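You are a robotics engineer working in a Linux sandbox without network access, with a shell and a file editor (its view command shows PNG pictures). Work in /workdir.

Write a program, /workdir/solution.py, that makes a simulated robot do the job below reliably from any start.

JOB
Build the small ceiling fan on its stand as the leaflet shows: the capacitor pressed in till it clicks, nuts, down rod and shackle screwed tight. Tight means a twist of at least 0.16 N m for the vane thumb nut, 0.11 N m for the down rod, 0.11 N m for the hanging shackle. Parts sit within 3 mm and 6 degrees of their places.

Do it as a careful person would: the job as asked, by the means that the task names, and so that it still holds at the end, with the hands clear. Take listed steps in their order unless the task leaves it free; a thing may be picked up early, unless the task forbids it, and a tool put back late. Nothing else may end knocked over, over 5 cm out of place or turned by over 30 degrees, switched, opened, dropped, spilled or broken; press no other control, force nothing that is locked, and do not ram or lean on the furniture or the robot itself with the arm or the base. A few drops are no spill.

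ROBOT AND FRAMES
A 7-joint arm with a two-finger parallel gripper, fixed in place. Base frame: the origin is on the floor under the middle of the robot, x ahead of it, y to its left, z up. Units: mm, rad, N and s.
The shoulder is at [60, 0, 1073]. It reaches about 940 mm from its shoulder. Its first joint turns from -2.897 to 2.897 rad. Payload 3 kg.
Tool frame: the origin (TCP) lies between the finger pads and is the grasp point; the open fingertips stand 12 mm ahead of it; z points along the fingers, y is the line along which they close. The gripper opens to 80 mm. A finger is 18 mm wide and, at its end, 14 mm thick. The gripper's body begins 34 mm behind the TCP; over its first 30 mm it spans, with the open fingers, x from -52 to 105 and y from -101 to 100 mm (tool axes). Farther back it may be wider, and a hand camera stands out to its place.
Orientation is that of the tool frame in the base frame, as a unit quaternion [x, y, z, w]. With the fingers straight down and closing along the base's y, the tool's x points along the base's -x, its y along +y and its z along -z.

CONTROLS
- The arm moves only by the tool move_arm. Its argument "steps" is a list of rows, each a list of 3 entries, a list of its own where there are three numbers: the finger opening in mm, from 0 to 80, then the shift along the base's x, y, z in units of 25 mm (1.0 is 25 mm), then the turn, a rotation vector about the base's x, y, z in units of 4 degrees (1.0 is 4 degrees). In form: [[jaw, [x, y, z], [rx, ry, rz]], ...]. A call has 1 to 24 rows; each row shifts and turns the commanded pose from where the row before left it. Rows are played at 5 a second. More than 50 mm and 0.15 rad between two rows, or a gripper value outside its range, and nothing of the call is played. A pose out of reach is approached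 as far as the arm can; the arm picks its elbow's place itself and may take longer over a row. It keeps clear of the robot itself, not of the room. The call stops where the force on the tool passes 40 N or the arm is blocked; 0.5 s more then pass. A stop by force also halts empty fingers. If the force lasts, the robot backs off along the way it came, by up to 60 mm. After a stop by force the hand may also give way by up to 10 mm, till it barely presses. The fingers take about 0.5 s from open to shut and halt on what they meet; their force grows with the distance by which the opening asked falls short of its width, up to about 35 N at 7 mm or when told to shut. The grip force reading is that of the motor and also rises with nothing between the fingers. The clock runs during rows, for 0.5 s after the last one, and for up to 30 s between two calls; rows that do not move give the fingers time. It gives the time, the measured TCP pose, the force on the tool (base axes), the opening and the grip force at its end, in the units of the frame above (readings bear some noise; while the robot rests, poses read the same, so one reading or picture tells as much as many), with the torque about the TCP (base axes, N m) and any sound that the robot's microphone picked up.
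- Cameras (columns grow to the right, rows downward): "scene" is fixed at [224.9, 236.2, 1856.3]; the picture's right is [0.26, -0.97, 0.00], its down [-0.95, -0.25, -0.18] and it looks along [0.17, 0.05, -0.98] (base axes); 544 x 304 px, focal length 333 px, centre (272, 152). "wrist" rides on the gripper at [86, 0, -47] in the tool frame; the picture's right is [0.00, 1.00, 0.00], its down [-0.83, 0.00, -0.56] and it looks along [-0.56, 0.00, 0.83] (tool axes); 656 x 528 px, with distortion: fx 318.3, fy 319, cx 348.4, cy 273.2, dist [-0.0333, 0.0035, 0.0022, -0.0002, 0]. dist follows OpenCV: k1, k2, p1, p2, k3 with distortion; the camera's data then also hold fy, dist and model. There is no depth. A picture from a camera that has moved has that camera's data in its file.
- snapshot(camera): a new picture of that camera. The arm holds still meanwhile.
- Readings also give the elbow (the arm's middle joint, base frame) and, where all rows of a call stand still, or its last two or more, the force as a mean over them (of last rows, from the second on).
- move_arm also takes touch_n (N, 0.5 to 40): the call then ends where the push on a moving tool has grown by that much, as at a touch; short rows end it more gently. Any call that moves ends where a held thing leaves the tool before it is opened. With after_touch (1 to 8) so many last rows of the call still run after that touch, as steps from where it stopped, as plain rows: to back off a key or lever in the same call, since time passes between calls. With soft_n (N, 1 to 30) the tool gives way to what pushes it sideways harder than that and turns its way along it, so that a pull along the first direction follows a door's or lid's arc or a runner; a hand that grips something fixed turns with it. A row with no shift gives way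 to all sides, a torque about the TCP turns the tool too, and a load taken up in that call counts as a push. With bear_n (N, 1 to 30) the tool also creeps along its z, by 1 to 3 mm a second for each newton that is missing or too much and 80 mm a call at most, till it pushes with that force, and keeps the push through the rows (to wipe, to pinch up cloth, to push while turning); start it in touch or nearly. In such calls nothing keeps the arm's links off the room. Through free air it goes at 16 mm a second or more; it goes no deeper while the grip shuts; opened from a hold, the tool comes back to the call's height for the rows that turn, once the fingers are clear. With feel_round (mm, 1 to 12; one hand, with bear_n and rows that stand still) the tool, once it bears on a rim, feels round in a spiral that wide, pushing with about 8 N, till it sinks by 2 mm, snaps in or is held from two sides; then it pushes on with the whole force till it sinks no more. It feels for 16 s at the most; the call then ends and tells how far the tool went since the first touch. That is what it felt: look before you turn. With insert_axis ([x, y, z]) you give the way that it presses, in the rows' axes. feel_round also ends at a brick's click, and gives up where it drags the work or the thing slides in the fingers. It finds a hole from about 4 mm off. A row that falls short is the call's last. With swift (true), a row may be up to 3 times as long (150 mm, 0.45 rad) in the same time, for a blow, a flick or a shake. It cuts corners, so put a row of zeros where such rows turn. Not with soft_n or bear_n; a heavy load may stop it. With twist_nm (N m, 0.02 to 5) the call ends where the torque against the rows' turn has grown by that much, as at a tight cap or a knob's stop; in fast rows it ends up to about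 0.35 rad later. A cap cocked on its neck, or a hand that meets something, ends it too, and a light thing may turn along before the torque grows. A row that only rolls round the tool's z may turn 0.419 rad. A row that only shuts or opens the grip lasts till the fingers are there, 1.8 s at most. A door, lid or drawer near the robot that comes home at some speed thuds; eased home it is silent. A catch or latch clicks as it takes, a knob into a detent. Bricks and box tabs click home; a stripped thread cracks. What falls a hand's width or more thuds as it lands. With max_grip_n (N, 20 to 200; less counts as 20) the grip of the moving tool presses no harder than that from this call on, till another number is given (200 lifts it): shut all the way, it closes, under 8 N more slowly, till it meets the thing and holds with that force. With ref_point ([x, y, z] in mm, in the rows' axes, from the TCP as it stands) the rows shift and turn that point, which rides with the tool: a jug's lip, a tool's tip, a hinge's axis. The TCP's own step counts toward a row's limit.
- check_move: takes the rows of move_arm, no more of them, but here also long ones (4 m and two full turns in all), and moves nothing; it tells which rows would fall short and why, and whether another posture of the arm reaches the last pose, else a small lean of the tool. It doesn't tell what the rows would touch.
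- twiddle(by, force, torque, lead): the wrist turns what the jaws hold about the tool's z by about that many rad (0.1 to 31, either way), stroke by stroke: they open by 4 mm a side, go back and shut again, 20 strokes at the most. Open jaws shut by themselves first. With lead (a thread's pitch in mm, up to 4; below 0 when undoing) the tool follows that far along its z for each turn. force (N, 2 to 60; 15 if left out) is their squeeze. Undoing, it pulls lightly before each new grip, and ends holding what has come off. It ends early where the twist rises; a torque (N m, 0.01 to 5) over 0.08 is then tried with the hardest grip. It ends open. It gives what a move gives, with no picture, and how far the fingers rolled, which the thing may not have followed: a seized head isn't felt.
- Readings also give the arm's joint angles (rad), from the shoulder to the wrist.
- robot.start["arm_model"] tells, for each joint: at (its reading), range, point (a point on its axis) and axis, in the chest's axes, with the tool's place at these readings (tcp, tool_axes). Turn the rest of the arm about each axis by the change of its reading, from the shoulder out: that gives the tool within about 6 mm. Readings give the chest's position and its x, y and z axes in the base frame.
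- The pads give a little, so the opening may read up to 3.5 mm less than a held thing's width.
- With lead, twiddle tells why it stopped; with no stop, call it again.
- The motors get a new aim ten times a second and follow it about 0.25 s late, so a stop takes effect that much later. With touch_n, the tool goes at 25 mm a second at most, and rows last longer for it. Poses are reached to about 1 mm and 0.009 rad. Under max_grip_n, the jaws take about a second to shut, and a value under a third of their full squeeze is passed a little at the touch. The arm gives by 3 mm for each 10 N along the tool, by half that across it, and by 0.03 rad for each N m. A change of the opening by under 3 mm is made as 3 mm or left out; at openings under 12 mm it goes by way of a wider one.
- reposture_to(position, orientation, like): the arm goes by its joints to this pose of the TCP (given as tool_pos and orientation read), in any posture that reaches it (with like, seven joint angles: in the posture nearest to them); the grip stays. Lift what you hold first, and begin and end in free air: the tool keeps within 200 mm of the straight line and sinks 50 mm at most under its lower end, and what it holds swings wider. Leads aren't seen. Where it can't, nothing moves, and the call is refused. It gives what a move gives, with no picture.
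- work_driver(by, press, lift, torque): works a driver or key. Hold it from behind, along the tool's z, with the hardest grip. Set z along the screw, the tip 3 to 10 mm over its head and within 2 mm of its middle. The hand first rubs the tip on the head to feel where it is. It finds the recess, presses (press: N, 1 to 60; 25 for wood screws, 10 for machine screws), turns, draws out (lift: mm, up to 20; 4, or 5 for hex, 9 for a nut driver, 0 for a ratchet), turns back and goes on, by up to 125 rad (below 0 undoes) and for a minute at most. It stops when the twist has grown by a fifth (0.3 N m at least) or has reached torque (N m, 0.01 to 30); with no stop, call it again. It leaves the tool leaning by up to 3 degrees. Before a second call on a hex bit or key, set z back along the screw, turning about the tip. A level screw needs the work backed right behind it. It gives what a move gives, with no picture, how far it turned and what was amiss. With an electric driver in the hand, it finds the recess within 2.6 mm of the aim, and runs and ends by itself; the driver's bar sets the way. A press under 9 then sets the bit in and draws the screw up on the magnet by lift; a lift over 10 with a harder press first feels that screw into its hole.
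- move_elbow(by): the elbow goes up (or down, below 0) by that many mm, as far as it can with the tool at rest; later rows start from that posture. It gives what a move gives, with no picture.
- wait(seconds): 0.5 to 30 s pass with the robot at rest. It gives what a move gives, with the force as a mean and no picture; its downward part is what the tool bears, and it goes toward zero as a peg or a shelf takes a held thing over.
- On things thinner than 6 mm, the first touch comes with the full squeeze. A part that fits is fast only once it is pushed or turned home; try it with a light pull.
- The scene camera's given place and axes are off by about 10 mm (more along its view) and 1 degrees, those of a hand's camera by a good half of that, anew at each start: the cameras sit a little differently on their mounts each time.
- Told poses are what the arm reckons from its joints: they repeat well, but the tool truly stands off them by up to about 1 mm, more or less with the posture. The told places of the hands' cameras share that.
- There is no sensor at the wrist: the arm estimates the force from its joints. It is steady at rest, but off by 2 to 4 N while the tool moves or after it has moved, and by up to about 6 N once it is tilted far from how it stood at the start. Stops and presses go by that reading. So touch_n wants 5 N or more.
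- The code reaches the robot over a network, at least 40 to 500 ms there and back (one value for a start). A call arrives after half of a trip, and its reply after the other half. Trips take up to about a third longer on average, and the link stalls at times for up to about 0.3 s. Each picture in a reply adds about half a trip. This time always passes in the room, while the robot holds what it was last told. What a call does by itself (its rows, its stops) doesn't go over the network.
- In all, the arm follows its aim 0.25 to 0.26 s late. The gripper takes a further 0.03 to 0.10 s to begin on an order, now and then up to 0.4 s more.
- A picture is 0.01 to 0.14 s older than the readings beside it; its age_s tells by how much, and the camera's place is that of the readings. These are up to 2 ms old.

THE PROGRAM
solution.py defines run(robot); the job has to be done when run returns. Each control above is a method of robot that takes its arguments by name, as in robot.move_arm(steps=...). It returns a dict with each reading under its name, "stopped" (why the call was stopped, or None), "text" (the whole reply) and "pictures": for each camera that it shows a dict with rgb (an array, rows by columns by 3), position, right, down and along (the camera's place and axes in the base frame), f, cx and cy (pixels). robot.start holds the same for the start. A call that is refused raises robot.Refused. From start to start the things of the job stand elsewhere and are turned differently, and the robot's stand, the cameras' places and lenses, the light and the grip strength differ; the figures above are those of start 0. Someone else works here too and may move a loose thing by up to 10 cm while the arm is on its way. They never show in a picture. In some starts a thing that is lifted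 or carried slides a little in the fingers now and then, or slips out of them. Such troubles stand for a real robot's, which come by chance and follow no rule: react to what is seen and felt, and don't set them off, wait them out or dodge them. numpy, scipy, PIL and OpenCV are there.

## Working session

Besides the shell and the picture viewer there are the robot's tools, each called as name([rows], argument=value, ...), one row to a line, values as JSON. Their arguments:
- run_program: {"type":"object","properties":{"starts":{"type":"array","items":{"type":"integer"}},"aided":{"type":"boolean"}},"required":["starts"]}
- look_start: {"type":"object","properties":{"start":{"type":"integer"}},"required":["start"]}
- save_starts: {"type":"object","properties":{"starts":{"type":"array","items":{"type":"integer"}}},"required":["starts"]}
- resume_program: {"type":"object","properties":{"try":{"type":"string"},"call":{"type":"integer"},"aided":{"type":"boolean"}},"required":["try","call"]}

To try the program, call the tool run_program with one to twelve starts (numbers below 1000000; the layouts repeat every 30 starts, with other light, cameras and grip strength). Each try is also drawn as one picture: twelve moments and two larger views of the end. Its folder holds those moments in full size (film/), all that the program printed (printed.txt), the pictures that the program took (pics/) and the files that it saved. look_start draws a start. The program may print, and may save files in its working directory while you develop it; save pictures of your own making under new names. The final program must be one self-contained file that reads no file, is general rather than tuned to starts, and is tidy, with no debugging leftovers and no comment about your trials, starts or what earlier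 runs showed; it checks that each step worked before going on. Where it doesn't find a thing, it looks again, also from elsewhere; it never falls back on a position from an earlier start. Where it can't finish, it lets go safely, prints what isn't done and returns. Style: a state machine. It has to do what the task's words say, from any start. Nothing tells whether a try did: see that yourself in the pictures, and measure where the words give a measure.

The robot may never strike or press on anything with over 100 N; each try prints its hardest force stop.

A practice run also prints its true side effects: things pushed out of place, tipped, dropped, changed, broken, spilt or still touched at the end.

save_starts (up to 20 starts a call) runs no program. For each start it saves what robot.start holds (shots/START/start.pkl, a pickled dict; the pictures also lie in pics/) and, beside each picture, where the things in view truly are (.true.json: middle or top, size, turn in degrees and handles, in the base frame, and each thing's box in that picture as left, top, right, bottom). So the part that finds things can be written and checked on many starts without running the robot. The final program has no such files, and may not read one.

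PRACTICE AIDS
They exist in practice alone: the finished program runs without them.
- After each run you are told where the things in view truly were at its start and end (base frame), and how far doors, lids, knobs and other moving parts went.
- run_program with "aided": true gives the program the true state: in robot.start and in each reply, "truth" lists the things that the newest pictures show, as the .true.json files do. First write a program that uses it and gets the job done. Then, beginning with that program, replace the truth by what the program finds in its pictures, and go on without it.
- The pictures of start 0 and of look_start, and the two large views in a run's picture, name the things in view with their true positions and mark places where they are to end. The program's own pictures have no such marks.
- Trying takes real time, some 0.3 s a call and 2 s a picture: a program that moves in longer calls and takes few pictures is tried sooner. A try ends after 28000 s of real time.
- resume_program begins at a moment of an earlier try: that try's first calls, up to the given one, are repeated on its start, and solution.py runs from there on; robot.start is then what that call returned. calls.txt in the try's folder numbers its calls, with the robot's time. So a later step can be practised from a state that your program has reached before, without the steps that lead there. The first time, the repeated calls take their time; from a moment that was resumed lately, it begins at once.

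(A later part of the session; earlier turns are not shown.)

```bash
cd /workdir; ls; wc -l src/*.py; ls runs | tail -20
```

```text
build.py
dev
explib.py
mont.py
pics
runs
shots
solution.py
src
start0
survey.py
survey.txt
view
    18 src/00_head.py
   104 src/10_geometry.py
   152 src/20_shapes.py
    65 src/30_catalogue.py
   120 src/35_kinds.py
   251 src/40_vision.py
   214 src/50_arm.py
    92 src/60_world.py
   241 src/70_scene.py
   277 src/80_planner.py
   224 src/85_eyes.py
   371 src/90_job.py
  2129 total
019_start27
020_start27
021_start16
021_start18
021_start21
021_start23
021_start24
021_start28
022_start30
022_start31
022_start32
022_start51
022_start53
022_start54
023_start33
023_start34
023_start35
023_start36
023_start37
023_start38
```

```bash
cd /workdir; cat src/00_head.py src/10_geometry.py src/20_shapes.py src/30_catalogue.py src/35_kinds.py
```

```text
"""Build the small ceiling fan on its stand, in the order of the leaflet.

Every thing is known by its shape. It is found by laying that shape over the edges in the
wrist camera's pictures, and measured again before it is gripped and while it is held.
Grips and paths are chosen against a height map of all that has been seen. A state machine
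(class Job) takes each part through fetching, fitting, tightening and checking.

Lengths are in mm and angles in rad; a pose is a 4 x 4 matrix in the base frame.
"""
import dataclasses
import enum
import functools
import itertools

import cv2
import numpy as np
from scipy.spatial.transform import Rotation

# ---------------------------------------------------------------------------- geometry

X, Y, Z = np.eye(3)
DEG = np.pi / 180
inverse = np.linalg.inv


def length(v):
    return np.linalg.norm(v, axis=-1)


def unit(v):
    v = np.asarray(v, float)
    return v / np.maximum(length(v), 1e-9)[..., None]


def turn(vector):
    """The rotation matrix of a rotation vector (or of each of many)."""
    vector = np.asarray(vector, float)
    return Rotation.from_rotvec(vector.reshape(-1, 3)).as_matrix().reshape(vector.shape + (3,))


def turn_vector(axes):
    return Rotation.from_matrix(axes).as_rotvec()


def about(axis, angle):
    return turn(np.multiply.outer(angle, axis))


def heading(angle):
    return np.stack([np.cos(angle), np.sin(angle), np.zeros_like(angle)], -1)


def bearing(v):
    return np.arctan2(v[..., 1], v[..., 0])


def wrap(angle, middle=0.0):
    return (angle - middle + np.pi) % (2 * np.pi) - np.pi + middle


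def circle(count):
    return np.arange(count) * 2 * np.pi / count


def sphere(count):
    """Evenly spread unit vectors, from straight up to straight down."""
    z = np.linspace(1, -1, count)
    return heading(np.arange(count) * 2.39996) * np.sqrt(1 - z * z)[:, None] + np.outer(z, Z)


def swing(start, end):
    """The rotation vector that takes one direction to another by the shortest way."""
    axis = np.cross(start, end)
    angle = np.arctan2(length(axis), np.sum(start * end, -1))
    return unit(axis + 1e-7 * X) * angle[..., None]


def stood(direction):
    """Axes with z along the direction and a level y."""
    return about(Z, bearing(direction)) @ about(Y, np.arccos(np.clip(direction[..., 2], -1, 1)))


def pose(position=(0, 0, 0), axes=np.eye(3)):
    position, axes = np.asarray(position, float), np.asarray(axes, float)
    out = np.zeros(np.broadcast_shapes(position.shape[:-1], axes.shape[:-2]) + (4, 4))
    out[..., :3, :3], out[..., :3, 3], out[..., 3, 3] = axes, position, 1
    return out


def turns(count):
    return pose(axes=about(Z, circle(count)))


def place(frame, points):
    """Points of a frame (or of each of many) in the axes that the frame is given in."""
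    moved = points @ np.swapaxes(frame[..., :3, :3], -1, -2)
    return moved + (frame[..., :3, 3] if frame.ndim == 2 else frame[..., None, :3, 3])


def raised(frame, by):
    return pose(np.multiply.outer(by, Z)) @ frame


def tilt(frame):
    return np.arccos(np.clip(frame[..., 2, 2], -1, 1))


def levelled(frame):
    return pose(frame[:3, 3], turn(swing(frame[:3, 2], Z)) @ frame[:3, :3])


def grid(*ranges):
    return np.stack(np.meshgrid(*ranges, indexing="ij"), -1).reshape(-1, len(ranges))


def steps_along(start, end, spacing):
    """The middles of equal pieces of a line, and the length of a piece."""
    span = length(end - start)
    count = max(1, int(np.ceil(span / spacing)))
    return start + np.outer((np.arange(count) + 0.5) / count, end - start), span / count


# ------------------------------------------------------------------------------ shapes

class Solid:
    """A body made from a flat outline. Its edges are points, each with a short piece of line."""

    CELL = 0.2

    def __init__(self, outline, filled, low, high, frame):
        self.outline, self.frame = np.array(outline, float), pose() if frame is None else frame
        self.middle = (np.array(low) + high) / 2
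        self.radius = length(np.subtract(high, low)) / 2
        self.corner = filled.min(0) - 1
        mask = np.zeros(((filled.max(0) + 1 - self.corner) / self.CELL).astype(int)[::-1], np.uint8)
        cv2.fillPoly(mask, [np.round((filled - self.corner) / self.CELL).astype(np.int32)], 1)
        self.mask = cv2.erode(mask, np.ones((5, 5), np.uint8)).astype(bool)

    def within_outline(self, u, v):
        column = ((u - self.corner[0]) / self.CELL + 0.5).astype(int).clip(0, self.mask.shape[1] - 1)
        row = ((v - self.corner[1]) / self.CELL + 0.5).astype(int).clip(0, self.mask.shape[0] - 1)
        return self.mask[row, column]

    def sides(self):
        return zip(self.outline, np.roll(self.outline, -1, 0))

    def hides(self, points, eye):
        """Which of the points lie behind this body, seen from the eye."""
        rays = unit(eye - points)
        nearest = np.sum((self.middle - points) * rays, 1)
        half = np.sqrt(np.maximum(self.radius ** 2 - length(self.middle - points) ** 2 + nearest ** 2, 0))
        enter, leave = np.maximum(nearest - half, 0.3), np.minimum(nearest + half, length(eye - points))
        hidden = leave > enter
        if hidden.any():
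            depth = enter[hidden, None] + np.outer((leave - enter)[hidden], np.linspace(0, 1, 48) ** 1.5)
            hidden[hidden] = self.contains(points[hidden, None] + depth[..., None] * rays[hidden, None]).any(1)
        return hidden


class Lathe(Solid):
    """An outline of (radius, height) pairs, listed up the outside and spun about z."""

    def __init__(self, outline, frame=None, creases=True):
        filled, self.creases = np.array(outline, float), creases
        (_, bottom), (radius, top) = filled.min(0), filled.max(0)
        filled[filled[:, 0] == 0, 0] = -2
        super().__init__(outline, filled, (-radius, 0, bottom), (radius, 0, top), frame)

    def contains(self, points):
        return self.within_outline(np.hypot(points[..., 0], points[..., 1]), points[..., 2])

    def edges(self, eye, spacing):
        for start, end in self.sides():
            if start[0] > 0 and self.creases:
                angles = circle(max(10, int(2 * np.pi * start[0] / spacing)))
                yield (start[0] * heading(angles) + start[1] * Z,
                       heading(angles + np.pi / 2) * start[0] * angles[1])
            widen, rise = end - start
            if rise > 0 and start[0] > 0:
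                grazing = (start[0] + widen * (eye[2] - start[1]) / rise) / max(length(eye[:2]), 1e-6)
                for side in (-1, 1) if abs(grazing) < 1 else ():
                    out = heading(bearing(eye) + side * np.arccos(grazing))
                    yield line_edge(start[0] * out + start[1] * Z, end[0] * out + end[1] * Z, spacing)

    def surface(self, spacing):
        for start, end in self.sides():
            if start[0] > 0 or end[0] > 0:
                for radius, height in [start, *steps_along(start, end, spacing)[0]]:
                    yield radius * heading(circle(int(2 * np.pi * radius / spacing) + 1)) + height * Z


class Prism(Solid):
    """An outline in x and y, drawn out along z."""

    def __init__(self, outline, bottom, top, frame=None):
        filled = np.array(outline, float)
        super().__init__(outline, filled, (*filled.min(0), bottom), (*filled.max(0), top), frame)
        self.levels = (bottom, top)

    def contains(self, points):
        return (self.within_outline(points[..., 0], points[..., 1])
                & (points[..., 2] > self.levels[0] + 0.25) & (points[..., 2] < self.levels[1] - 0.25))

    def edges(self, eye, spacing):
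        for start, end in self.sides():
            for level in self.levels:
                yield line_edge(np.r_[start, level], np.r_[end, level], spacing)
            if len(self.outline) == 4:
                yield line_edge(np.r_[start, self.levels[0]], np.r_[start, self.levels[1]], spacing)

    def surface(self, spacing):
        rim = np.vstack([[start, *steps_along(start, end, spacing)[0]] for start, end in self.sides()])
        face = grid(*(np.arange(low, high, spacing) for low, high in zip(rim.min(0), rim.max(0))))
        face = face[self.within_outline(*face.T)]
        for level in np.linspace(*self.levels, int(np.ptp(self.levels) / spacing) + 2):
            yield np.c_[rim, np.full(len(rim), level)]
        for level in self.levels:
            yield np.c_[face, np.full(len(face), level)]


def line_edge(start, end, spacing):
    points, piece = steps_along(start, end, spacing)
    return points, np.tile(unit(end - start) * piece, (len(points), 1))


def block(x, y, z, frame=None):
    return Prism([(x[0], y[0]), (x[1], y[0]), (x[1], y[1]), (x[0], y[1])], *z, frame)


def peg(radius, bottom, top, frame=None):
    return Lathe([(0, bottom), (radius, bottom), (radius, top), (0, top)], frame)


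class Shape:
    """A rigid thing as a union of solids. `spacing` is the distance between its edge points."""

    def __init__(self, solids, spacing=2.0):
        self.solids, self.spacing = solids, spacing

    def hides(self, points, eye):
        hidden = np.zeros(len(points), bool)
        for solid in self.solids:
            back = inverse(solid.frame)
            hidden[~hidden] = solid.hides(place(back, points[~hidden]), place(back, eye))
        return hidden

    def contains(self, points):
        return np.any([solid.contains(place(inverse(solid.frame), points)) for solid in self.solids], 0)

    def edges(self, eye):
        """The edges and outlines that show from the eye: points and their pieces of line."""
        points, pieces = [], []
        for solid in self.solids:
            for at, along in solid.edges(place(inverse(solid.frame), eye), self.spacing):
                points.append(place(solid.frame, at))
                pieces.append(along @ solid.frame[:3, :3].T)
        points, pieces = np.vstack(points), np.vstack(pieces)
        seen = ~self.hides(points, eye)
        return points[seen], pieces[seen]

    @functools.cache
    def surface(self, spacing):
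        return np.vstack([place(solid.frame, np.vstack(list(solid.surface(spacing)))) for solid in self.solids])

    def middle(self):
        points = self.surface(4.0)
        return (points.min(0) + points.max(0)) / 2

    def radius(self):
        return length(self.surface(4.0) - self.middle).max()


# ------------------------------------------------------------------ the things' shapes
# The z of a part points up when the part is fitted. The motor's origin is the middle of its
# top, with x toward the capacitor's socket; a vane's origin is the same point.

TABLE = 740.0
BOARD_TOP = TABLE + 8
VANE_RESTS = TABLE + 19.5
MOTOR_TOP = TABLE + 72
ARMS = pose(axes=about(Z, np.array([180, 60, -60]) * DEG))
PIN_AT, STUD_AT, SOCKET_AT = 55.0, 76.0, 25.0


def rounded(x, y, radius, start, end):
    return [(x + radius * np.cos(a), y + radius * np.sin(a)) for a in np.linspace(start, end, 4) * DEG]


MOTOR_BODY = Lathe([(0, -52), (68, -52), (88, -38), (93, -24.2), (93, -19.3), (93, -3), (90, 0), (0, 0)])
MOTOR = Shape(
    [MOTOR_BODY, peg(5.8, 0, 15.5), Lathe([(10.3, 0), (12.7, 0), (12.7, 7.4), (10.3, 7.4)], pose(SOCKET_AT * X))]
    + [solid for arm in ARMS for solid in (
        peg(2.45, 0, 10, arm @ pose(PIN_AT * X)), peg(2.95, 0, 17.5, arm @ pose(STUD_AT * X)),
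        block((161, 175), (-13.8, 13.8), (-60, -0.8), arm), block((50, 180), (-20, 20), (-72, -60), arm))],
    spacing=5.0)
MOTOR_AND_FEET = Shape([peg(90, -1, 0), *(block((50, 180), (-20, 20), (-61, -60), arm) for arm in ARMS)])
BOARD = Shape([block((-125, 125), (-125, 125), (-8, 0))], spacing=8.0)
BOARD_PEG = Shape([peg(7, 0, 12)])
BOARD_RESTS = Shape([block((x - 4, x + 4), (y - 9, y + 9), (0, 11.5)) for x in (-55, 20) for y in (-85, 0, 85)])
LEAFLET = Shape([block((5, 302), (-210, 210), (-1, 0), pose(axes=about(Y, -60.5 * DEG)))], spacing=8.0)
VANE = Shape([
    block((46.2, 200), (-11, 11), (0, 6)),
    Lathe([(2.95, 5.9), (3.0, 5.9), (3.0, 6), (2.95, 6)], pose(PIN_AT * X)),
    Lathe([(3.55, 5.9), (3.6, 5.9), (3.6, 6), (3.55, 6)], pose(STUD_AT * X)),
    Prism(rounded(117.7, -16.5, 7.7, 180, 270) + rounded(240, -8, 20, 270, 360)
          + rounded(240, 8, 20, 0, 90) + rounded(117.7, 16.5, 7.7, 90, 180),
          -2.5, 0, pose(8.5 * Z, about(X, 7.2 * DEG)))], spacing=4.0)
NUT = Shape([Lathe([(2.9, 0), (7, 0), (7, 4), (12.3, 4), (12.3, 14), (2.9, 14)])])
CAPACITOR = Shape([Lathe([(0, 0), (8.6, 0), (9.85, 1.2), (9.85, 36), (0, 36)])])
ROD = Shape([Lathe([(0, 0), (8.8, 0), (8.8, 150), (5.2, 154), (5.2, 169), (0, 169)])], spacing=3.0)
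MOTOR_CANOPY = Shape([Lathe([(40, 0), (43.7, 0), (43.7, 40), (16, 54), (16, 68), (9.35, 68), (9.35, 52), (40, 37)])],
                     spacing=4.0)
SLEEVE = Shape([Lathe([(9.7, 0), (14, 0), (14, 30), (9.7, 30)])])
CEILING_CANOPY = Shape([Lathe([(9.8, 0), (15, 0), (15, 10), (38.7, 27), (38.7, 48), (34.6, 48), (34.6, 29),
                               (9.8, 12)])], spacing=4.0)
SHACKLE = Shape([
    Lathe([(5.9, 0), (11.9, 0), (11.9, 16), (5.9, 16)]), block((-12.5, 12.5), (-14.8, 14.8), (16, 19.5)),
    block((-12.5, 12.5), (-14.8, -12.3), (19.5, 50)), block((-12.5, 12.5), (12.3, 14.8), (19.5, 50)),
    Lathe([(0, -12), (10.9, -12), (10.9, -7.9), (7.6, -2.9), (7.6, 2.9), (10.9, 7.9), (10.9, 12), (0, 12)],
          pose(36 * Z, about(X, np.pi / 2)), creases=False)], spacing=2.5)

# The hand, in the tool frame.
CAMERA_MOUNT = pose((86, 0, -47), turn(turn_vector(np.array([[0, -0.8271, -0.5621], [1, 0, 0], [0, -0.5621, 0.8271]]))))
HAND = Shape([
    block((-23, 23), (-101, 101), (-50, -34)), block((-32, 32), (-101, 101), (-100, -48)),
    block((-52, -31), (-35, 35), (-85, -41)), block((30, 76), (-20, 20), (-100, -62)),
    block((74, 108), (-22, 22), (-85, -46)), block((-88, 40), (-30, 30), (-145, -105)), peg(46, -190, -100)])


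@functools.cache
def fingers(opening, grown=0.0):
    outline = np.array([(-grown, 12 + grown), (-grown, -6), (14 - grown, -34), (38 + grown, -34),
                        (14.5 + grown, -5), (14.5 + grown, 12 + grown)]) + (opening / 2, 0)
    across = np.array([[0, 0, 1], [1, 0, 0], [0, 1, 0]])
    return Shape([Prism(outline, -9 - grown, 9 + grown, pose(axes=about(Z, side) @ across)) for side in (0, np.pi)])


# ------------------------------------------------------------------- the kinds of parts

@dataclasses.dataclass(frozen=True, eq=False)
class Hold:
    """A place where the pads take a part, in the part's frame.

    They close along y, turned about z by one of the `spins`. The fingers point down the part's z,
    or lean from that by an angle within `leans`. A hold on a `wall` has one finger inside the part.
    An `endwise` hold closes along z. A `makeshift` hold only serves to move the part elsewhere.
    """

    centre: tuple
    width: float
    spins: tuple = (0,)
    leans: tuple = (-180, 176)
    wall: bool = False
    endwise: bool = False
    makeshift: bool = False

    @property
    def opening(self):
        return self.width + 9


@dataclasses.dataclass(frozen=True)
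class Thread:
    """A thread's pitch, the twist in N m that makes it tight, and the TCP's height and squeeze for turning it."""

    pitch: float
    tight: float
    height: float
    squeeze: float = 15.0


@dataclasses.dataclass(frozen=True, eq=False)
class Kind:
    """A kind of part: how it looks and may lie, where it is held, and how it is fitted.

    The colour at its `core` points lies within `tints`. It is the same after a turn about z by a
    `symmetry`th of a circle. `seats` are its places in the motor's frame. It meets the top of its
    `carrier` at `entry` over its seat and goes freely down to `rest`. It is held `peek` to one side
    to let the camera see the carrier.
    """

    name: str
    shape: Shape
    core: np.ndarray
    tints: tuple
    attitudes: np.ndarray
    holds: tuple
    seats: np.ndarray
    carrier: Shape
    entry: float
    rest: float = 0.0
    thread: Thread = None
    peek: float = 0.0
    snaps: bool = False
    slides: bool = False
    reversible: bool = False
    symmetry: int = 24
    least_score: float = 0.55

    @property
    def round(self):
        return self.symmetry > 2


def ring(radius, *heights):
    return np.vstack([radius * heading(circle(10)) + height * Z for height in heights])


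def by_its_ends(height, leans=(0, 0)):
    return Hold((0, 0, height / 2), height, leans=leans, endwise=True, makeshift=True)


def on_axis(height):
    return pose([height * Z])


WOOD = ((0.05, 0.12, -9), (2, 9, 9))
RED_BROWN = ((0.2, 0.1, -9), (2, 9, 9))
BROWN = ((0.4, 0.6, -9), (2, 9, 9))
YELLOW = ((-0.1, 1.3, -9), (0.5, 9, 9))
BLACK = ((-9, -9, -9), (9, 9, -2.1))
WHITE = ((-0.09, -0.15, -0.9), (0.09, 0.15, 9))
GREY = ((-0.12, -0.15, -1.8), (0.15, 0.45, 9))
STEEL = ((-0.35, -0.3, -9), (0.3, 0.8, 9))

FLAT = about(Z, circle(120))
ANY_WAY = stood(np.vstack([sphere(170), heading(circle(24))]))
UP_OR_FLAT = stood(np.vstack([Z, heading(circle(120))]))
ANY_WAY_AND_SPIN = (ANY_WAY[:, None] @ about(Z, circle(6) / 2)).reshape(-1, 3, 3)

VANES = Kind("vane", VANE, grid(np.arange(150.0, 240, 15), [-12.0, 12.0], [8.5]), RED_BROWN, FLAT,
             (Hold((100, 0, 7), 22, (0, 180), (-44, 44)), Hold((66, 0, 8), 22, (0, 180), (-44, 44)),
              *(Hold((x, 0, 8), 41.2 + x / 16, (0, 180), (-44, 44), makeshift=True) for x in (140, 185, 230))),
             ARMS, MOTOR, entry=17.5, peek=22, symmetry=1, least_score=0.6)
NUTS = Kind("thumb nut", NUT, ring(8, 9, 13), STEEL, ANY_WAY, (Hold((0, 0, 9), 24.6), by_its_ends(14)),
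            ARMS @ pose((STUD_AT, 0, 6)), MOTOR, entry=11.5, rest=6, thread=Thread(1.0, 0.16, 19), least_score=0.58)
CAPACITORS = Kind("capacitor", CAPACITOR, ring(4, 10, 26), YELLOW, ANY_WAY, (Hold((0, 0, 27), 19.7), by_its_ends(36)),
                  pose([SOCKET_AT * X]), MOTOR, entry=7.4, rest=7, snaps=True)
RODS = Kind("down rod", ROD, ring(3, 30, 75, 120), GREY, UP_OR_FLAT,
            (Hold((0, 0, 141), 17.6), *(Hold((0, 0, z), 17.6, leans=(44, 136), makeshift=True) for z in (80, 30))),
            on_axis(0), MOTOR, entry=15.5, rest=10, thread=Thread(1.5, 0.11, 147, squeeze=30), least_score=0.5)
MOTOR_CANOPIES = Kind("motor canopy", MOTOR_CANOPY, ring(28, 25, 42), WHITE, ANY_WAY,
                      (Hold((0, 0, 63), 32), Hold((0, 41.8, 4), 3.7, (0, 180), (140, 220), wall=True)),
                      on_axis(0), ROD, entry=117, slides=True)
SLEEVES = Kind("sleeve", SLEEVE, ring(11, 10, 22), YELLOW, ANY_WAY, (Hold((0, 0, 24), 28), by_its_ends(30)),
               on_axis(68), ROD, entry=101, slides=True, reversible=True)
CEILING_CANOPIES = Kind("ceiling canopy", CEILING_CANOPY, ring(25, 25, 38), BROWN, ANY_WAY,
                        (Hold((0, 36.6, 43), 4.1, (0, 180), (-40, 40), wall=True),
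                         Hold((0, 0, 4), 30, leans=(120, 240))),
                        on_axis(98), ROD, entry=71, slides=True)
SHACKLES = Kind("shackle", SHACKLE, grid([-9.0, 9], [-6.0, 0, 6], [30.0, 36, 42]), BLACK, ANY_WAY_AND_SPIN,
                (Hold((0, 0, 37), 29.6), Hold((0, 0, 21), 25, spins=(90,)), by_its_ends(50, (0, 176))),
                on_axis(155), ROD, entry=14, rest=8, thread=Thread(1.5, 0.11, 44), symmetry=2, least_score=0.5)
LEAFLET_ORDER = (VANES, NUTS, CAPACITORS, RODS, MOTOR_CANOPIES, SLEEVES, CEILING_CANOPIES, SHACKLES)
EASIEST_SEEN_FIRST = (VANES, MOTOR_CANOPIES, CEILING_CANOPIES, RODS, SLEEVES, CAPACITORS, SHACKLES, NUTS)
```

```bash
cd /workdir; cat src/40_vision.py src/50_arm.py
```

```text
# ------------------------------------------------------------------------------ vision

def told_camera(data):
    return pose(data["position"], turn(turn_vector(np.c_[data["right"], data["down"], data["along"]])))


def unhidden(points, eye, screens):
    """Which points lie behind none of the screens, each of them a shape and its pose."""
    shown = np.ones(len(points), bool)
    for shape, frame in screens:
        back = inverse(frame)
        shown[shown] = ~shape.hides(place(back, points[shown]), place(back, eye))
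    return shown


class Picture:
    """A picture without its lens distortion. A wrist picture knows the tool's pose and opening."""

    BINS = 8

    def __init__(self, data, camera, tool=None, opening=80.0):
        self.lens = np.array([[data["f"], 0, data["cx"]], [0, data.get("fy", data["f"]), data["cy"]], [0, 0, 1]])
        self.size = data["rgb"].shape[1::-1]
        maps = cv2.initUndistortRectifyMap(self.lens, np.array(data.get("dist", [0.0] * 5)), None, self.lens,
                                           self.size, cv2.CV_32FC1)
        self.rgb = cv2.remap(data["rgb"].astype(np.float32), *maps, cv2.INTER_CUBIC).clip(0, 255)
        self.image = cv2.GaussianBlur(np.sqrt(self.rgb + 8), (0, 0), 0.6)
        self.camera, self.tool, self.responses = camera, tool, {}
        self.screens = [] if tool is None else [(fingers(round(opening), 1.5), tool)]

    @property
    def eye(self):
        return self.camera[:3, 3]

    def homogeneous(self, points):
        return place(inverse(self.camera), points) @ self.lens.T

    def pixels(self, points):
        seen = self.homogeneous(points)
        return seen[..., :2] / np.maximum(seen[..., 2:], 1)

    def shows(self, points, screens=()):
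        """Which points lie within the picture and behind neither the fingers nor the screens."""
        pixels = self.pixels(points)
        shown = ((pixels > 3) & (pixels < np.subtract(self.size, 4))).all(1)
        shown[shown] = unhidden(points[shown], self.eye, [*self.screens, *screens])
        return shown

    def sample(self, image, pixels):
        return cv2.remap(image, pixels.astype(np.float32), None, cv2.INTER_LINEAR, borderMode=cv2.BORDER_REPLICATE)

    def tints(self, points):
        """The colour at each point, as logarithms: red over green, green over blue, and brightness."""
        pixels = self.pixels(points)[:, None]
        rgb = np.vstack([self.sample(self.rgb, pixels[k:k + 30000])[:, 0] for k in range(0, len(points), 30000)])
        return np.log(rgb + 4) @ np.array([[1, 0, 1 / 3], [-1, 1, 1 / 3], [0, -1, 1 / 3]])

    def edges_across(self, pixels, normals, reach):
        """The offsets and strengths of the edges that cross each normal within `reach` pixels."""
        offsets = np.arange(-reach - 1, reach + 1.1, 0.5)
        line = pixels[:, None] + offsets[:, None] * normals[:, None]
        sideways = normals[:, None, ::-1] * (1, -1)
        profile = sum(self.sample(self.image, line + side * sideways) for side in (-1.2, 0, 1.2)) / 3
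        slope = length(profile[:, 2:] - profile[:, :-2])
        before, middle, after = slope[:, :-2], slope[:, 1:-1], slope[:, 2:]
        peaks = offsets[2:-2] + 0.25 * (before - after) / np.minimum(before - 2 * middle + after, -1e-6)
        strengths = ((middle > before) & (middle >= after)) * edge_strength(middle)
        return np.where(strengths > 0, peaks, 0), strengths

    def response(self, spread):
        """For each direction and pixel, how strong an edge of that direction is within `spread` pixels."""
        if spread not in self.responses:
            window = cv2.getStructuringElement(cv2.MORPH_ELLIPSE, (2 * spread + 1,) * 2)
            self.responses[spread] = np.stack([
                cv2.addWeighted(cv2.dilate(layer, window), 0.6,
                                cv2.GaussianBlur(cv2.dilate(layer, None), (0, 0), spread / 2), 0.4, 0)
                for layer in self.layers])
        return self.responses[spread]

    def layers(self):
        """The strength of the edges, from 0 to 255, in each of their directions."""
        du, dv = (cv2.Sobel(self.image, -1, *order, scale=1 / 8) for order in ((1, 0), (0, 1)))
        uu, uv, vv = (cv2.blur(np.sum(a * b, 2), (3, 3)) for a, b in ((du, du), (du, dv), (dv, dv)))
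        strength, direction = edge_strength(np.sqrt(uu + vv + 1e-6)), np.arctan2(2 * uv, uu - vv) / 2
        return [(255 * strength * cv2.pow(np.cos(direction - float(angle)), 8)).astype(np.uint8)
                for angle in circle(self.BINS) / 2]


def edge_strength(slope):
    return np.clip((slope - 0.15) / 0.55, 0, 1)


class Evidence:
    """The picture edges near a shape's own edges, and how a change of pose would move the latter."""

    def __init__(self, shape, frame, pictures, screens, reach):
        parts, middle = [], place(frame, shape.middle)
        for picture in pictures:
            points, pieces = shape.edges(place(inverse(frame), picture.eye))
            points, pieces = place(frame, points), pieces @ frame[:3, :3].T
            shown = picture.shows(points, screens)
            if not shown.any():
                continue
            points, pixels = points[shown], picture.pixels(points[shown])
            along = picture.pixels(points + pieces[shown] / 10) - pixels
            normals = unit(along)[:, ::-1] * (1, -1)
            pull = np.stack([np.sum((picture.pixels(points + axis / 10) - pixels) * normals, 1) * 10
                             for axis in np.eye(3)], 1)
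            axes = picture.camera[:3, :3]
            effect = np.c_[pull, np.cross(points - middle, pull),
                           -pull @ axes, -np.cross(points - picture.eye, pull) @ axes]
            parts.append((effect, length(along) * 10, *picture.edges_across(pixels, normals, reach)))
        nothing = (np.zeros((0, 12)), np.zeros(0), np.zeros((0, 4 * reach + 1)), np.zeros((0, 4 * reach + 1)))
        self.effect, self.spans, self.offsets, self.strengths = map(np.concatenate, zip(nothing, *parts))
        self.reach = reach

    def nearness(self, shifts, width):
        return self.strengths * np.exp(-0.5 * ((self.offsets - shifts[:, None]) / width) ** 2)

    def score(self):
        """The share of the shape's edges that the pictures show in their place."""
        found = self.nearness(np.zeros(len(self.spans)), 1.0).max(1, initial=0)
        return found @ self.spans / (self.spans.sum() + 20)

    def solve(self, stiffness, strain):
        """The change that lays the edges on the picture's, against a spring that is already strained."""
        effect, change = self.effect[:, :len(strain)], np.zeros(len(strain))
        for width in np.geomspace(self.reach / 2, max(self.reach / 6, 0.6), 10):
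            near = self.nearness(effect @ change, width)
            weighted = effect * (self.spans / (near.sum(1) + 0.3))[:, None]
            change = np.linalg.solve(weighted.T @ (effect * near.sum(1)[:, None]) + stiffness,
                                     weighted.T @ np.sum(near * self.offsets, 1) - stiffness @ strain)
        return change


def spring(shifts, turns, axes=np.eye(3), pivot=np.zeros(3)):
    """The stiffness that lets a pose shift and turn by about that much along and about the axes.

    The turns are about a pivot, given from the shape's middle.
    """
    strain = np.kron(np.eye(2), axes.T)
    strain[:3, 3:] = axes.T @ np.cross(np.eye(3), pivot).T
    return strain.T @ np.diag(1 / np.r_[shifts, turns] ** 2) @ strain


FREE = spring((5, 5, 5), (0.3, 0.3, 0.3))
STANDING = spring((10, 10, 0.001), (1e-5, 1e-5, 0.3))
SEATED = spring((1, 1, 1), (0.01, 0.01, 0.1))
NEARLY_THERE = spring((1, 1, 0.001), (1e-5, 1e-5, 0.0005))
ABOUT_THERE = spring((1, 1, 0.001), (1e-5, 1e-5, 0.02))


def nudged(shape, frame, change):
    middle = place(frame, shape.middle)
    return pose(middle + change[:3], turn(change[3:6])) @ pose(-middle) @ frame


def refine(shape, frame, pictures, stiffness=FREE, screens=(), reaches=(5, 3, 2)):
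    """The pose near `frame` that fits the pictures best, and its score."""
    strain = np.zeros(6)
    for reach in reaches:
        change = Evidence(shape, frame, pictures, screens, reach).solve(stiffness, strain)
        frame, strain = nudged(shape, frame, change), strain + change
    return frame, Evidence(shape, frame, pictures, screens, 2).score()


def calibrate(shape, frame, pictures, reaches=(24, 16, 12, 8, 6, 4, 3, 2, 2)):
    """Fit a thing's pose and the camera's place on the hand together, and correct the pictures."""
    stiffness, strain = np.zeros((12, 12)), np.zeros(12)
    stiffness[:6, :6], stiffness[6:, 6:] = STANDING, spring((8, 8, 8), (0.02, 0.02, 0.02))
    for reach in reaches:
        change = Evidence(shape, frame, pictures, (), reach).solve(stiffness, strain)
        frame, strain = nudged(shape, frame, change), strain + change
        for picture in pictures:
            picture.camera = picture.camera @ pose(change[6:9], turn(change[9:]))
    return frame, Evidence(shape, frame, pictures, (), 2).score()


DIRECTIONS = sphere(200)


@functools.cache
def template(shape, direction):
    """Some edges of a shape as they show from afar, about its middle."""
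    points, pieces = shape.edges(shape.middle + DIRECTIONS[direction] * max(300, 3 * shape.radius))
    reach = np.cumsum(length(np.cross(pieces, DIRECTIONS[direction])))
    chosen = np.searchsorted(reach, np.linspace(0.01, 0.99, 56) * reach[-1])
    return points[chosen] - shape.middle, unit(pieces[chosen])


def match(shape, axes, middles, pictures, spread, screens=()):
    """How well the pictures bear out the shape with axes[k] and its middle at middles[k, m]."""
    centre = middles.mean((0, 1))
    total, weight = np.zeros(middles.shape[:2]), np.full(middles.shape[:2], 0.3)
    for picture in pictures:
        shown = picture.shows(middles[0], screens)
        if not shown.any():
            continue
        directions = (unit(picture.eye - centre) @ axes @ DIRECTIONS.T).argmax(1)
        points, pieces = (np.stack(part) @ np.swapaxes(axes, 1, 2)
                          for part in zip(*(template(shape, int(k)) for k in directions)))
        along = picture.pixels(centre + points + pieces) - picture.pixels(centre + points)
        bins = np.round((bearing(along) / np.pi + 0.5) * Picture.BINS).astype(np.int32) % Picture.BINS
        scale = picture.lens[0, 0] / length(picture.eye - centre)
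        response = picture.response(int(np.clip(round(spread * scale), 1, 8)))
        width, height = picture.size
        offsets = (points @ picture.camera[:3, :3] @ picture.lens.T).astype(np.float32)
        for some in np.array_split(np.arange(len(axes)), min(len(axes), len(axes) * len(shown) // 600 + 1)):
            origins = picture.homogeneous(middles[some][:, shown]).astype(np.float32)
            u, v, depth = (origins[:, :, None, c] + offsets[some, None, :, c] for c in range(3))
            depth = np.maximum(depth, 1)
            cells = ((v / depth + 0.5).clip(0, height - 1).astype(np.int32) * width
                     + (u / depth + 0.5).clip(0, width - 1).astype(np.int32) + bins[some, None] * width * height)
            total[np.ix_(some, shown)] += response.take(cells).sum(2, dtype=np.int32) / (255 * cells.shape[2])
        weight += shown
    return total / weight


def search(shape, axes, spots, pictures, spread, count, apart=0.0, screens=()):
    """The best few poses in which the shape, with one of the axes, rests under its middle on a spot.

    The poses differ in their axes or lie a little apart; with `apart`, they lie that far apart.
    """
    if not len(spots):
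        return []
    rises = np.multiply.outer(-((shape.surface(4.0) - shape.middle) @ axes[:, 2].T).min(0), Z)
    tiles = np.unique((spots[:, :2] - spots[:, :2].min(0)) // 150, axis=0, return_inverse=True)[1].ravel()
    scores, best = np.zeros((len(axes), len(spots))), []
    for tile in range(tiles.max() + 1):
        scores[:, tiles == tile] = match(shape, axes, spots[tiles == tile] + rises[:, None], pictures, spread, screens)
    while len(best) < count and scores.max() > 0:
        k, m = np.unravel_index(scores.argmax(), scores.shape)
        best.append(pose(spots[m] + rises[k], axes[k]) @ pose(-shape.middle))
        alike = (length((axes - axes[k]).reshape(-1, 9)) < 0.6) | (apart > 0)
        scores[alike[:, None] & (length(spots - spots[m]) < (apart or 4 * spread))] = 0
    return best


def best_fit(shape, frames, pictures, *settings, **named):
    """Refine each of the poses, and give the best with its score."""
    fits = [refine(shape, frame, pictures, *settings, **named) for frame in frames]
    return max(fits, key=lambda fit: fit[1], default=(None, 0.0))


def patch(centre, half, spacing, heights):
    """Spots in a square about a point, at each of the heights."""
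    offsets = np.arange(-half, half + 0.01, spacing)
    return grid(centre[0] + offsets, centre[1] + offsets, np.array(heights, float))


# ----------------------------------------------------------------------------- the arm

def pointing_down(yaw, lean=np.zeros(3)):
    """Tool axes with the camera on the side opposite to `yaw`, then leant by a rotation vector."""
    return turn(lean) @ about(Z, yaw) @ np.diag([-1.0, 1.0, -1.0])


def yaw_and_lean(tool):
    lean = swing(-Z, tool[..., :3, 2])
    return bearing(-(turn(-lean) @ tool[..., :3, :3])[..., 0]), lean


class Kinematics:
    """Foretells the arm's posture for many tool poses at once."""

    def __init__(self, start):
        model, chest = start["arm_model"], np.array(start["chest position"])
        self.rest, self.range = np.array(model["at"]), np.array(model["range"])
        self.points, self.axes = np.array(model["point"]) + chest, unit(model["axis"])
        self.tool = pose(model["tcp"] + chest, turn(turn_vector(np.array(model["tool_axes"]).T)))
        self.shoulder = self.points[1]
        points, _, tool = self.forward(np.zeros((1, 7)))
        self.upper_arm, self.forearm, self.hand = np.diff([*points[0, [1, 3, 5]], tool[0, :3, 3]], axis=0)
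        self.reach = length(self.upper_arm) + length(self.forearm)

    def forward(self, joints):
        """The joints' points and axes and the tool's pose."""
        frame, points, axes = pose(np.zeros((len(joints), 3))), [], []
        for point, axis, change in zip(self.points, self.axes, (joints - self.rest).T):
            points.append(frame[:, :3, :3] @ point + frame[:, :3, 3])
            axes.append(frame[:, :3, :3] @ axis)
            rotation = about(axis, change)
            frame = frame @ pose(point - rotation @ point, rotation)
        return np.stack(points, 1), np.stack(axes, 1), frame @ self.tool

    def wrist(self, tools, last_joint):
        """Where the wrist is, seen from the shoulder."""
        hand = self.hand[0] * heading(-last_joint) + self.hand[2] * Z
        return tools[:, :3, 3] - (tools[:, :3, :3] @ hand[..., None])[..., 0] - self.shoulder

    def postures(self, tools):
        """Joint angles for each tool pose, with the elbow on top, and whether they reach it.

        The wrist's place sets the arm's joints and these the hand's; a few rounds make the two agree.
        """
        upper, fore = length(self.upper_arm), length(self.forearm)
        upper_kink, fore_kink = (np.arctan2(link[0], link[2]) for link in (self.upper_arm, self.forearm))
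        wrist = tools[:, :3, 3] - self.hand[2] * tools[:, :3, 2] - self.shoulder
        for _ in range(10):
            bend = np.arccos(np.clip((length(wrist) ** 2 - upper ** 2 - fore ** 2) / (2 * upper * fore), -1, 1))
            lift = np.arccos(unit(wrist)[:, 2]) - np.arctan2(fore * np.sin(bend), upper + fore * np.cos(bend))
            facing, pitch = bearing(wrist), (lift + bend - fore_kink)[:, None]
            along = heading(facing) * np.sin(pitch) + Z * np.cos(pitch)
            across = heading(facing + np.pi / 2)
            rest = np.stack([np.cross(across, along), across, along], 1) @ tools[:, :3, :3]
            last = wrap(np.arctan2(rest[:, 2, 1], -rest[:, 2, 0]), self.range[6].mean())
            before, wrist = wrist, self.wrist(tools, last)
        joints = np.c_[facing, lift - upper_kink, 0 * bend, bend + upper_kink - fore_kink,
                       bearing(rest[:, :, 2]), np.arccos(np.clip(rest[:, 2, 2], -1, 1)), last]
        allowed = np.clip(joints, *self.range.T)
        return allowed, (allowed == joints).all(1) & (length(wrist - before) < 1) & (bend > 0)

    def drawn_in(self, tools):
        """The poses, each drawn toward the shoulder as far as it takes to bring it in reach."""
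        wrist = self.wrist(tools, self.postures(tools)[0][:, 6])
        farthest = np.sqrt(np.maximum((self.reach - 6) ** 2 - wrist[:, 2] ** 2, 0))
        return pose(heading(bearing(wrist)) * np.minimum(farthest - length(wrist[:, :2]), 0)[:, None]) @ tools

    def at_ease(self, joints, wrist, angle, distance):
        """Whether the postures keep that far from the joints' stops, a straight wrist and a stretched arm."""
        room = np.minimum(joints - self.range[:, 0], self.range[:, 1] - joints).min(1)
        room = np.minimum(room, joints[:, 5] - 0.1)
        return (room > angle) & (length(wrist - self.shoulder) < self.reach - distance)

    def links(self, joints):
        """The middles of the balls that wrap the wrist and the forearm, and the wrist's own middle."""
        points, axes, tool = self.forward(joints)
        elbow, wrist, across = points[:, 3], points[:, 5], axes[:, 5]
        flange = tool[:, :3, 3] - 210 * tool[:, :3, 2]
        forearm = [wrist + (elbow - wrist) * share + across * side for share in (0, 0.25, 0.5) for side in (-60, 60)]
        return np.stack([flange, wrist, *forearm], 1), wrist


class Trouble(Exception):
    """A step did not work."""


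class Slipped(Trouble):
    """The held part has left the fingers."""


class Arm:
    """The robot's controls in terms of poses. `load` are the points of a held part in the tool's frame."""

    STILL = [[0, 0, 0], [0, 0, 0]]

    def __init__(self, robot):
        self.robot, self.kinematics = robot, Kinematics(robot.start)
        self.opening, self.mount = 80.0, CAMERA_MOUNT
        self.load, self.least_width = None, 0.0
        self.read(robot.start)
        self.camera_offset = self.told_tool(robot.start["pictures"]["wrist"])[:3, 3] - self.position

    @staticmethod
    def told_tool(picture):
        return told_camera(picture) @ inverse(CAMERA_MOUNT)

    def read(self, reply):
        self.position = np.array(reply["tool_pos"], float)
        self.tool = pose(self.position, Rotation.from_quat(reply["orientation"]).as_matrix())
        self.joints, self.elbow, self.width = np.array(reply["joint angles"]), reply["elbow"], reply["width"]
        self.stopped, self.text = reply["stopped"], reply["text"]
        if self.load is not None and self.width < self.least_width:
            self.load = None
            raise Slipped("the part has slipped out of the fingers")

    def heard(self, sound):
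        return any("heard" in line and sound in line for line in self.text.splitlines())

    def rows(self, start, poses):
        rows = []
        for goal in poses:
            shift, rotation = (goal - start)[:3, 3], turn_vector(goal[:3, :3] @ start[:3, :3].T)
            rows.append([float(self.opening), (shift / 25).tolist(), (rotation / (4 * DEG)).tolist()])
            start = goal
        return rows

    def play(self, rows, **options):
        self.read(self.robot.move_arm(steps=rows, **options))

    def follow(self, poses, stride=45.0, **options):
        """Go through the poses by straight lines. Tells whether the arm went on to the end."""
        path = [self.tool]
        for goal in poses:
            start = path[-1]
            shift, rotation = (goal - start)[:3, 3], turn_vector(goal[:3, :3] @ start[:3, :3].T)
            count = int(max(length(shift) / stride, length(rotation) / 0.135)) + 1
            shares = np.arange(1, count + 1)[:, None] / count
            path.extend(pose(start[:3, 3] + shares * shift, turn(shares * rotation) @ start[:3, :3]))
        for first in range(1, len(path), 24):
            self.play(self.rows(self.tool if first == 1 else path[first - 1], path[first:first + 24]), **options)
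            if self.stopped:
                return False
        return True

    def settle(self, goal):
        """Go to a pose nearby, and take up what is left of the way."""
        for _ in range(4):
            if not self.follow([goal], 20.0):
                raise Trouble(self.stopped)
            error = inverse(self.tool) @ goal
            if length(error[:3, 3]) < 0.3 and length(turn_vector(error[:3, :3])) < 0.003:
                return

    def travel(self, goal, heights):
        """Go to a pose over all that is in the way. The elbow is kept up."""
        self.raise_elbow()
        way, stride = route(self, goal, heights), 45.0 if self.load is None else 30.0
        arrived = self.follow(way, stride)
        if not arrived or length(self.position - goal[:3, 3]) > 8:
            raise Trouble(self.stopped or "a pose is out of reach")
        self.raise_elbow()

    def raise_elbow(self):
        highest = self.kinematics.forward(self.kinematics.postures(self.tool[None])[0])[0][0, 3, 2]
        if self.elbow[2] < highest - 25:
            self.read(self.robot.move_elbow(by=300))

    def unwind(self, height):
        """If a joint is near its stop, take an easy posture high over the table."""
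        kinematics = self.kinematics
        if not kinematics.at_ease(self.joints[None], kinematics.shoulder, 0.1, 0)[0]:
            facing = bearing(self.position - kinematics.shoulder)
            self.follow([raised(self.tool, max(height - self.position[2], 0))])
            tool = pose(kinematics.shoulder * (1, 1, 0) + 480 * heading(facing) + height * Z, pointing_down(facing))
            self.read(self.robot.reposture_to(
                position=tool[:3, 3].tolist(), orientation=Rotation.from_matrix(tool[:3, :3]).as_quat().tolist(),
                like=kinematics.postures(tool[None])[0][0].tolist()))

    def sink(self, depth, touch, stride=1.5):
        """Go straight down until the tool is touched with that force. Tells whether it was."""
        return not self.follow([raised(self.tool, -depth)], stride, touch_n=touch)

    def feel_round(self, force):
        """Feel round for the hole, pushing straight down."""
        self.play([[float(self.opening), *self.STILL]] * 3, bear_n=force, feel_round=4, insert_axis=[0, 0, -1])

    def grip(self, opening):
        self.opening, self.load = opening, None
        self.play([[float(opening), *self.STILL]] * 2)

    def twiddle(self, thread, torque):
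        """Screw on what is between the fingers by some turns. Tells whether it has come tight.

        It ends open and in an easy posture; a wrist near its stop goes back by half a turn.
        """
        opening = self.opening
        self.read(self.robot.twiddle(by=31, lead=thread.pitch, force=thread.squeeze, torque=torque))
        tight, self.opening = "rose to the torque" in self.text, self.width
        if self.width < opening - 3:
            self.grip(opening + 3)
        low, high = self.kinematics.range[6]
        if not low + 0.4 < self.joints[6] < high - 0.4:
            back = np.sign((low + high) / 2 - self.joints[6]) * np.array([0.5, 1]) * np.pi
            self.follow(self.tool @ pose(axes=about(Z, back)))
        self.raise_elbow()
        return tight

    def picture(self):
        data = self.robot.snapshot(camera="wrist")["pictures"]["wrist"]
        tool = pose(-self.camera_offset) @ self.told_tool(data)
        return Picture(data, tool @ self.mount, tool, self.width)
```

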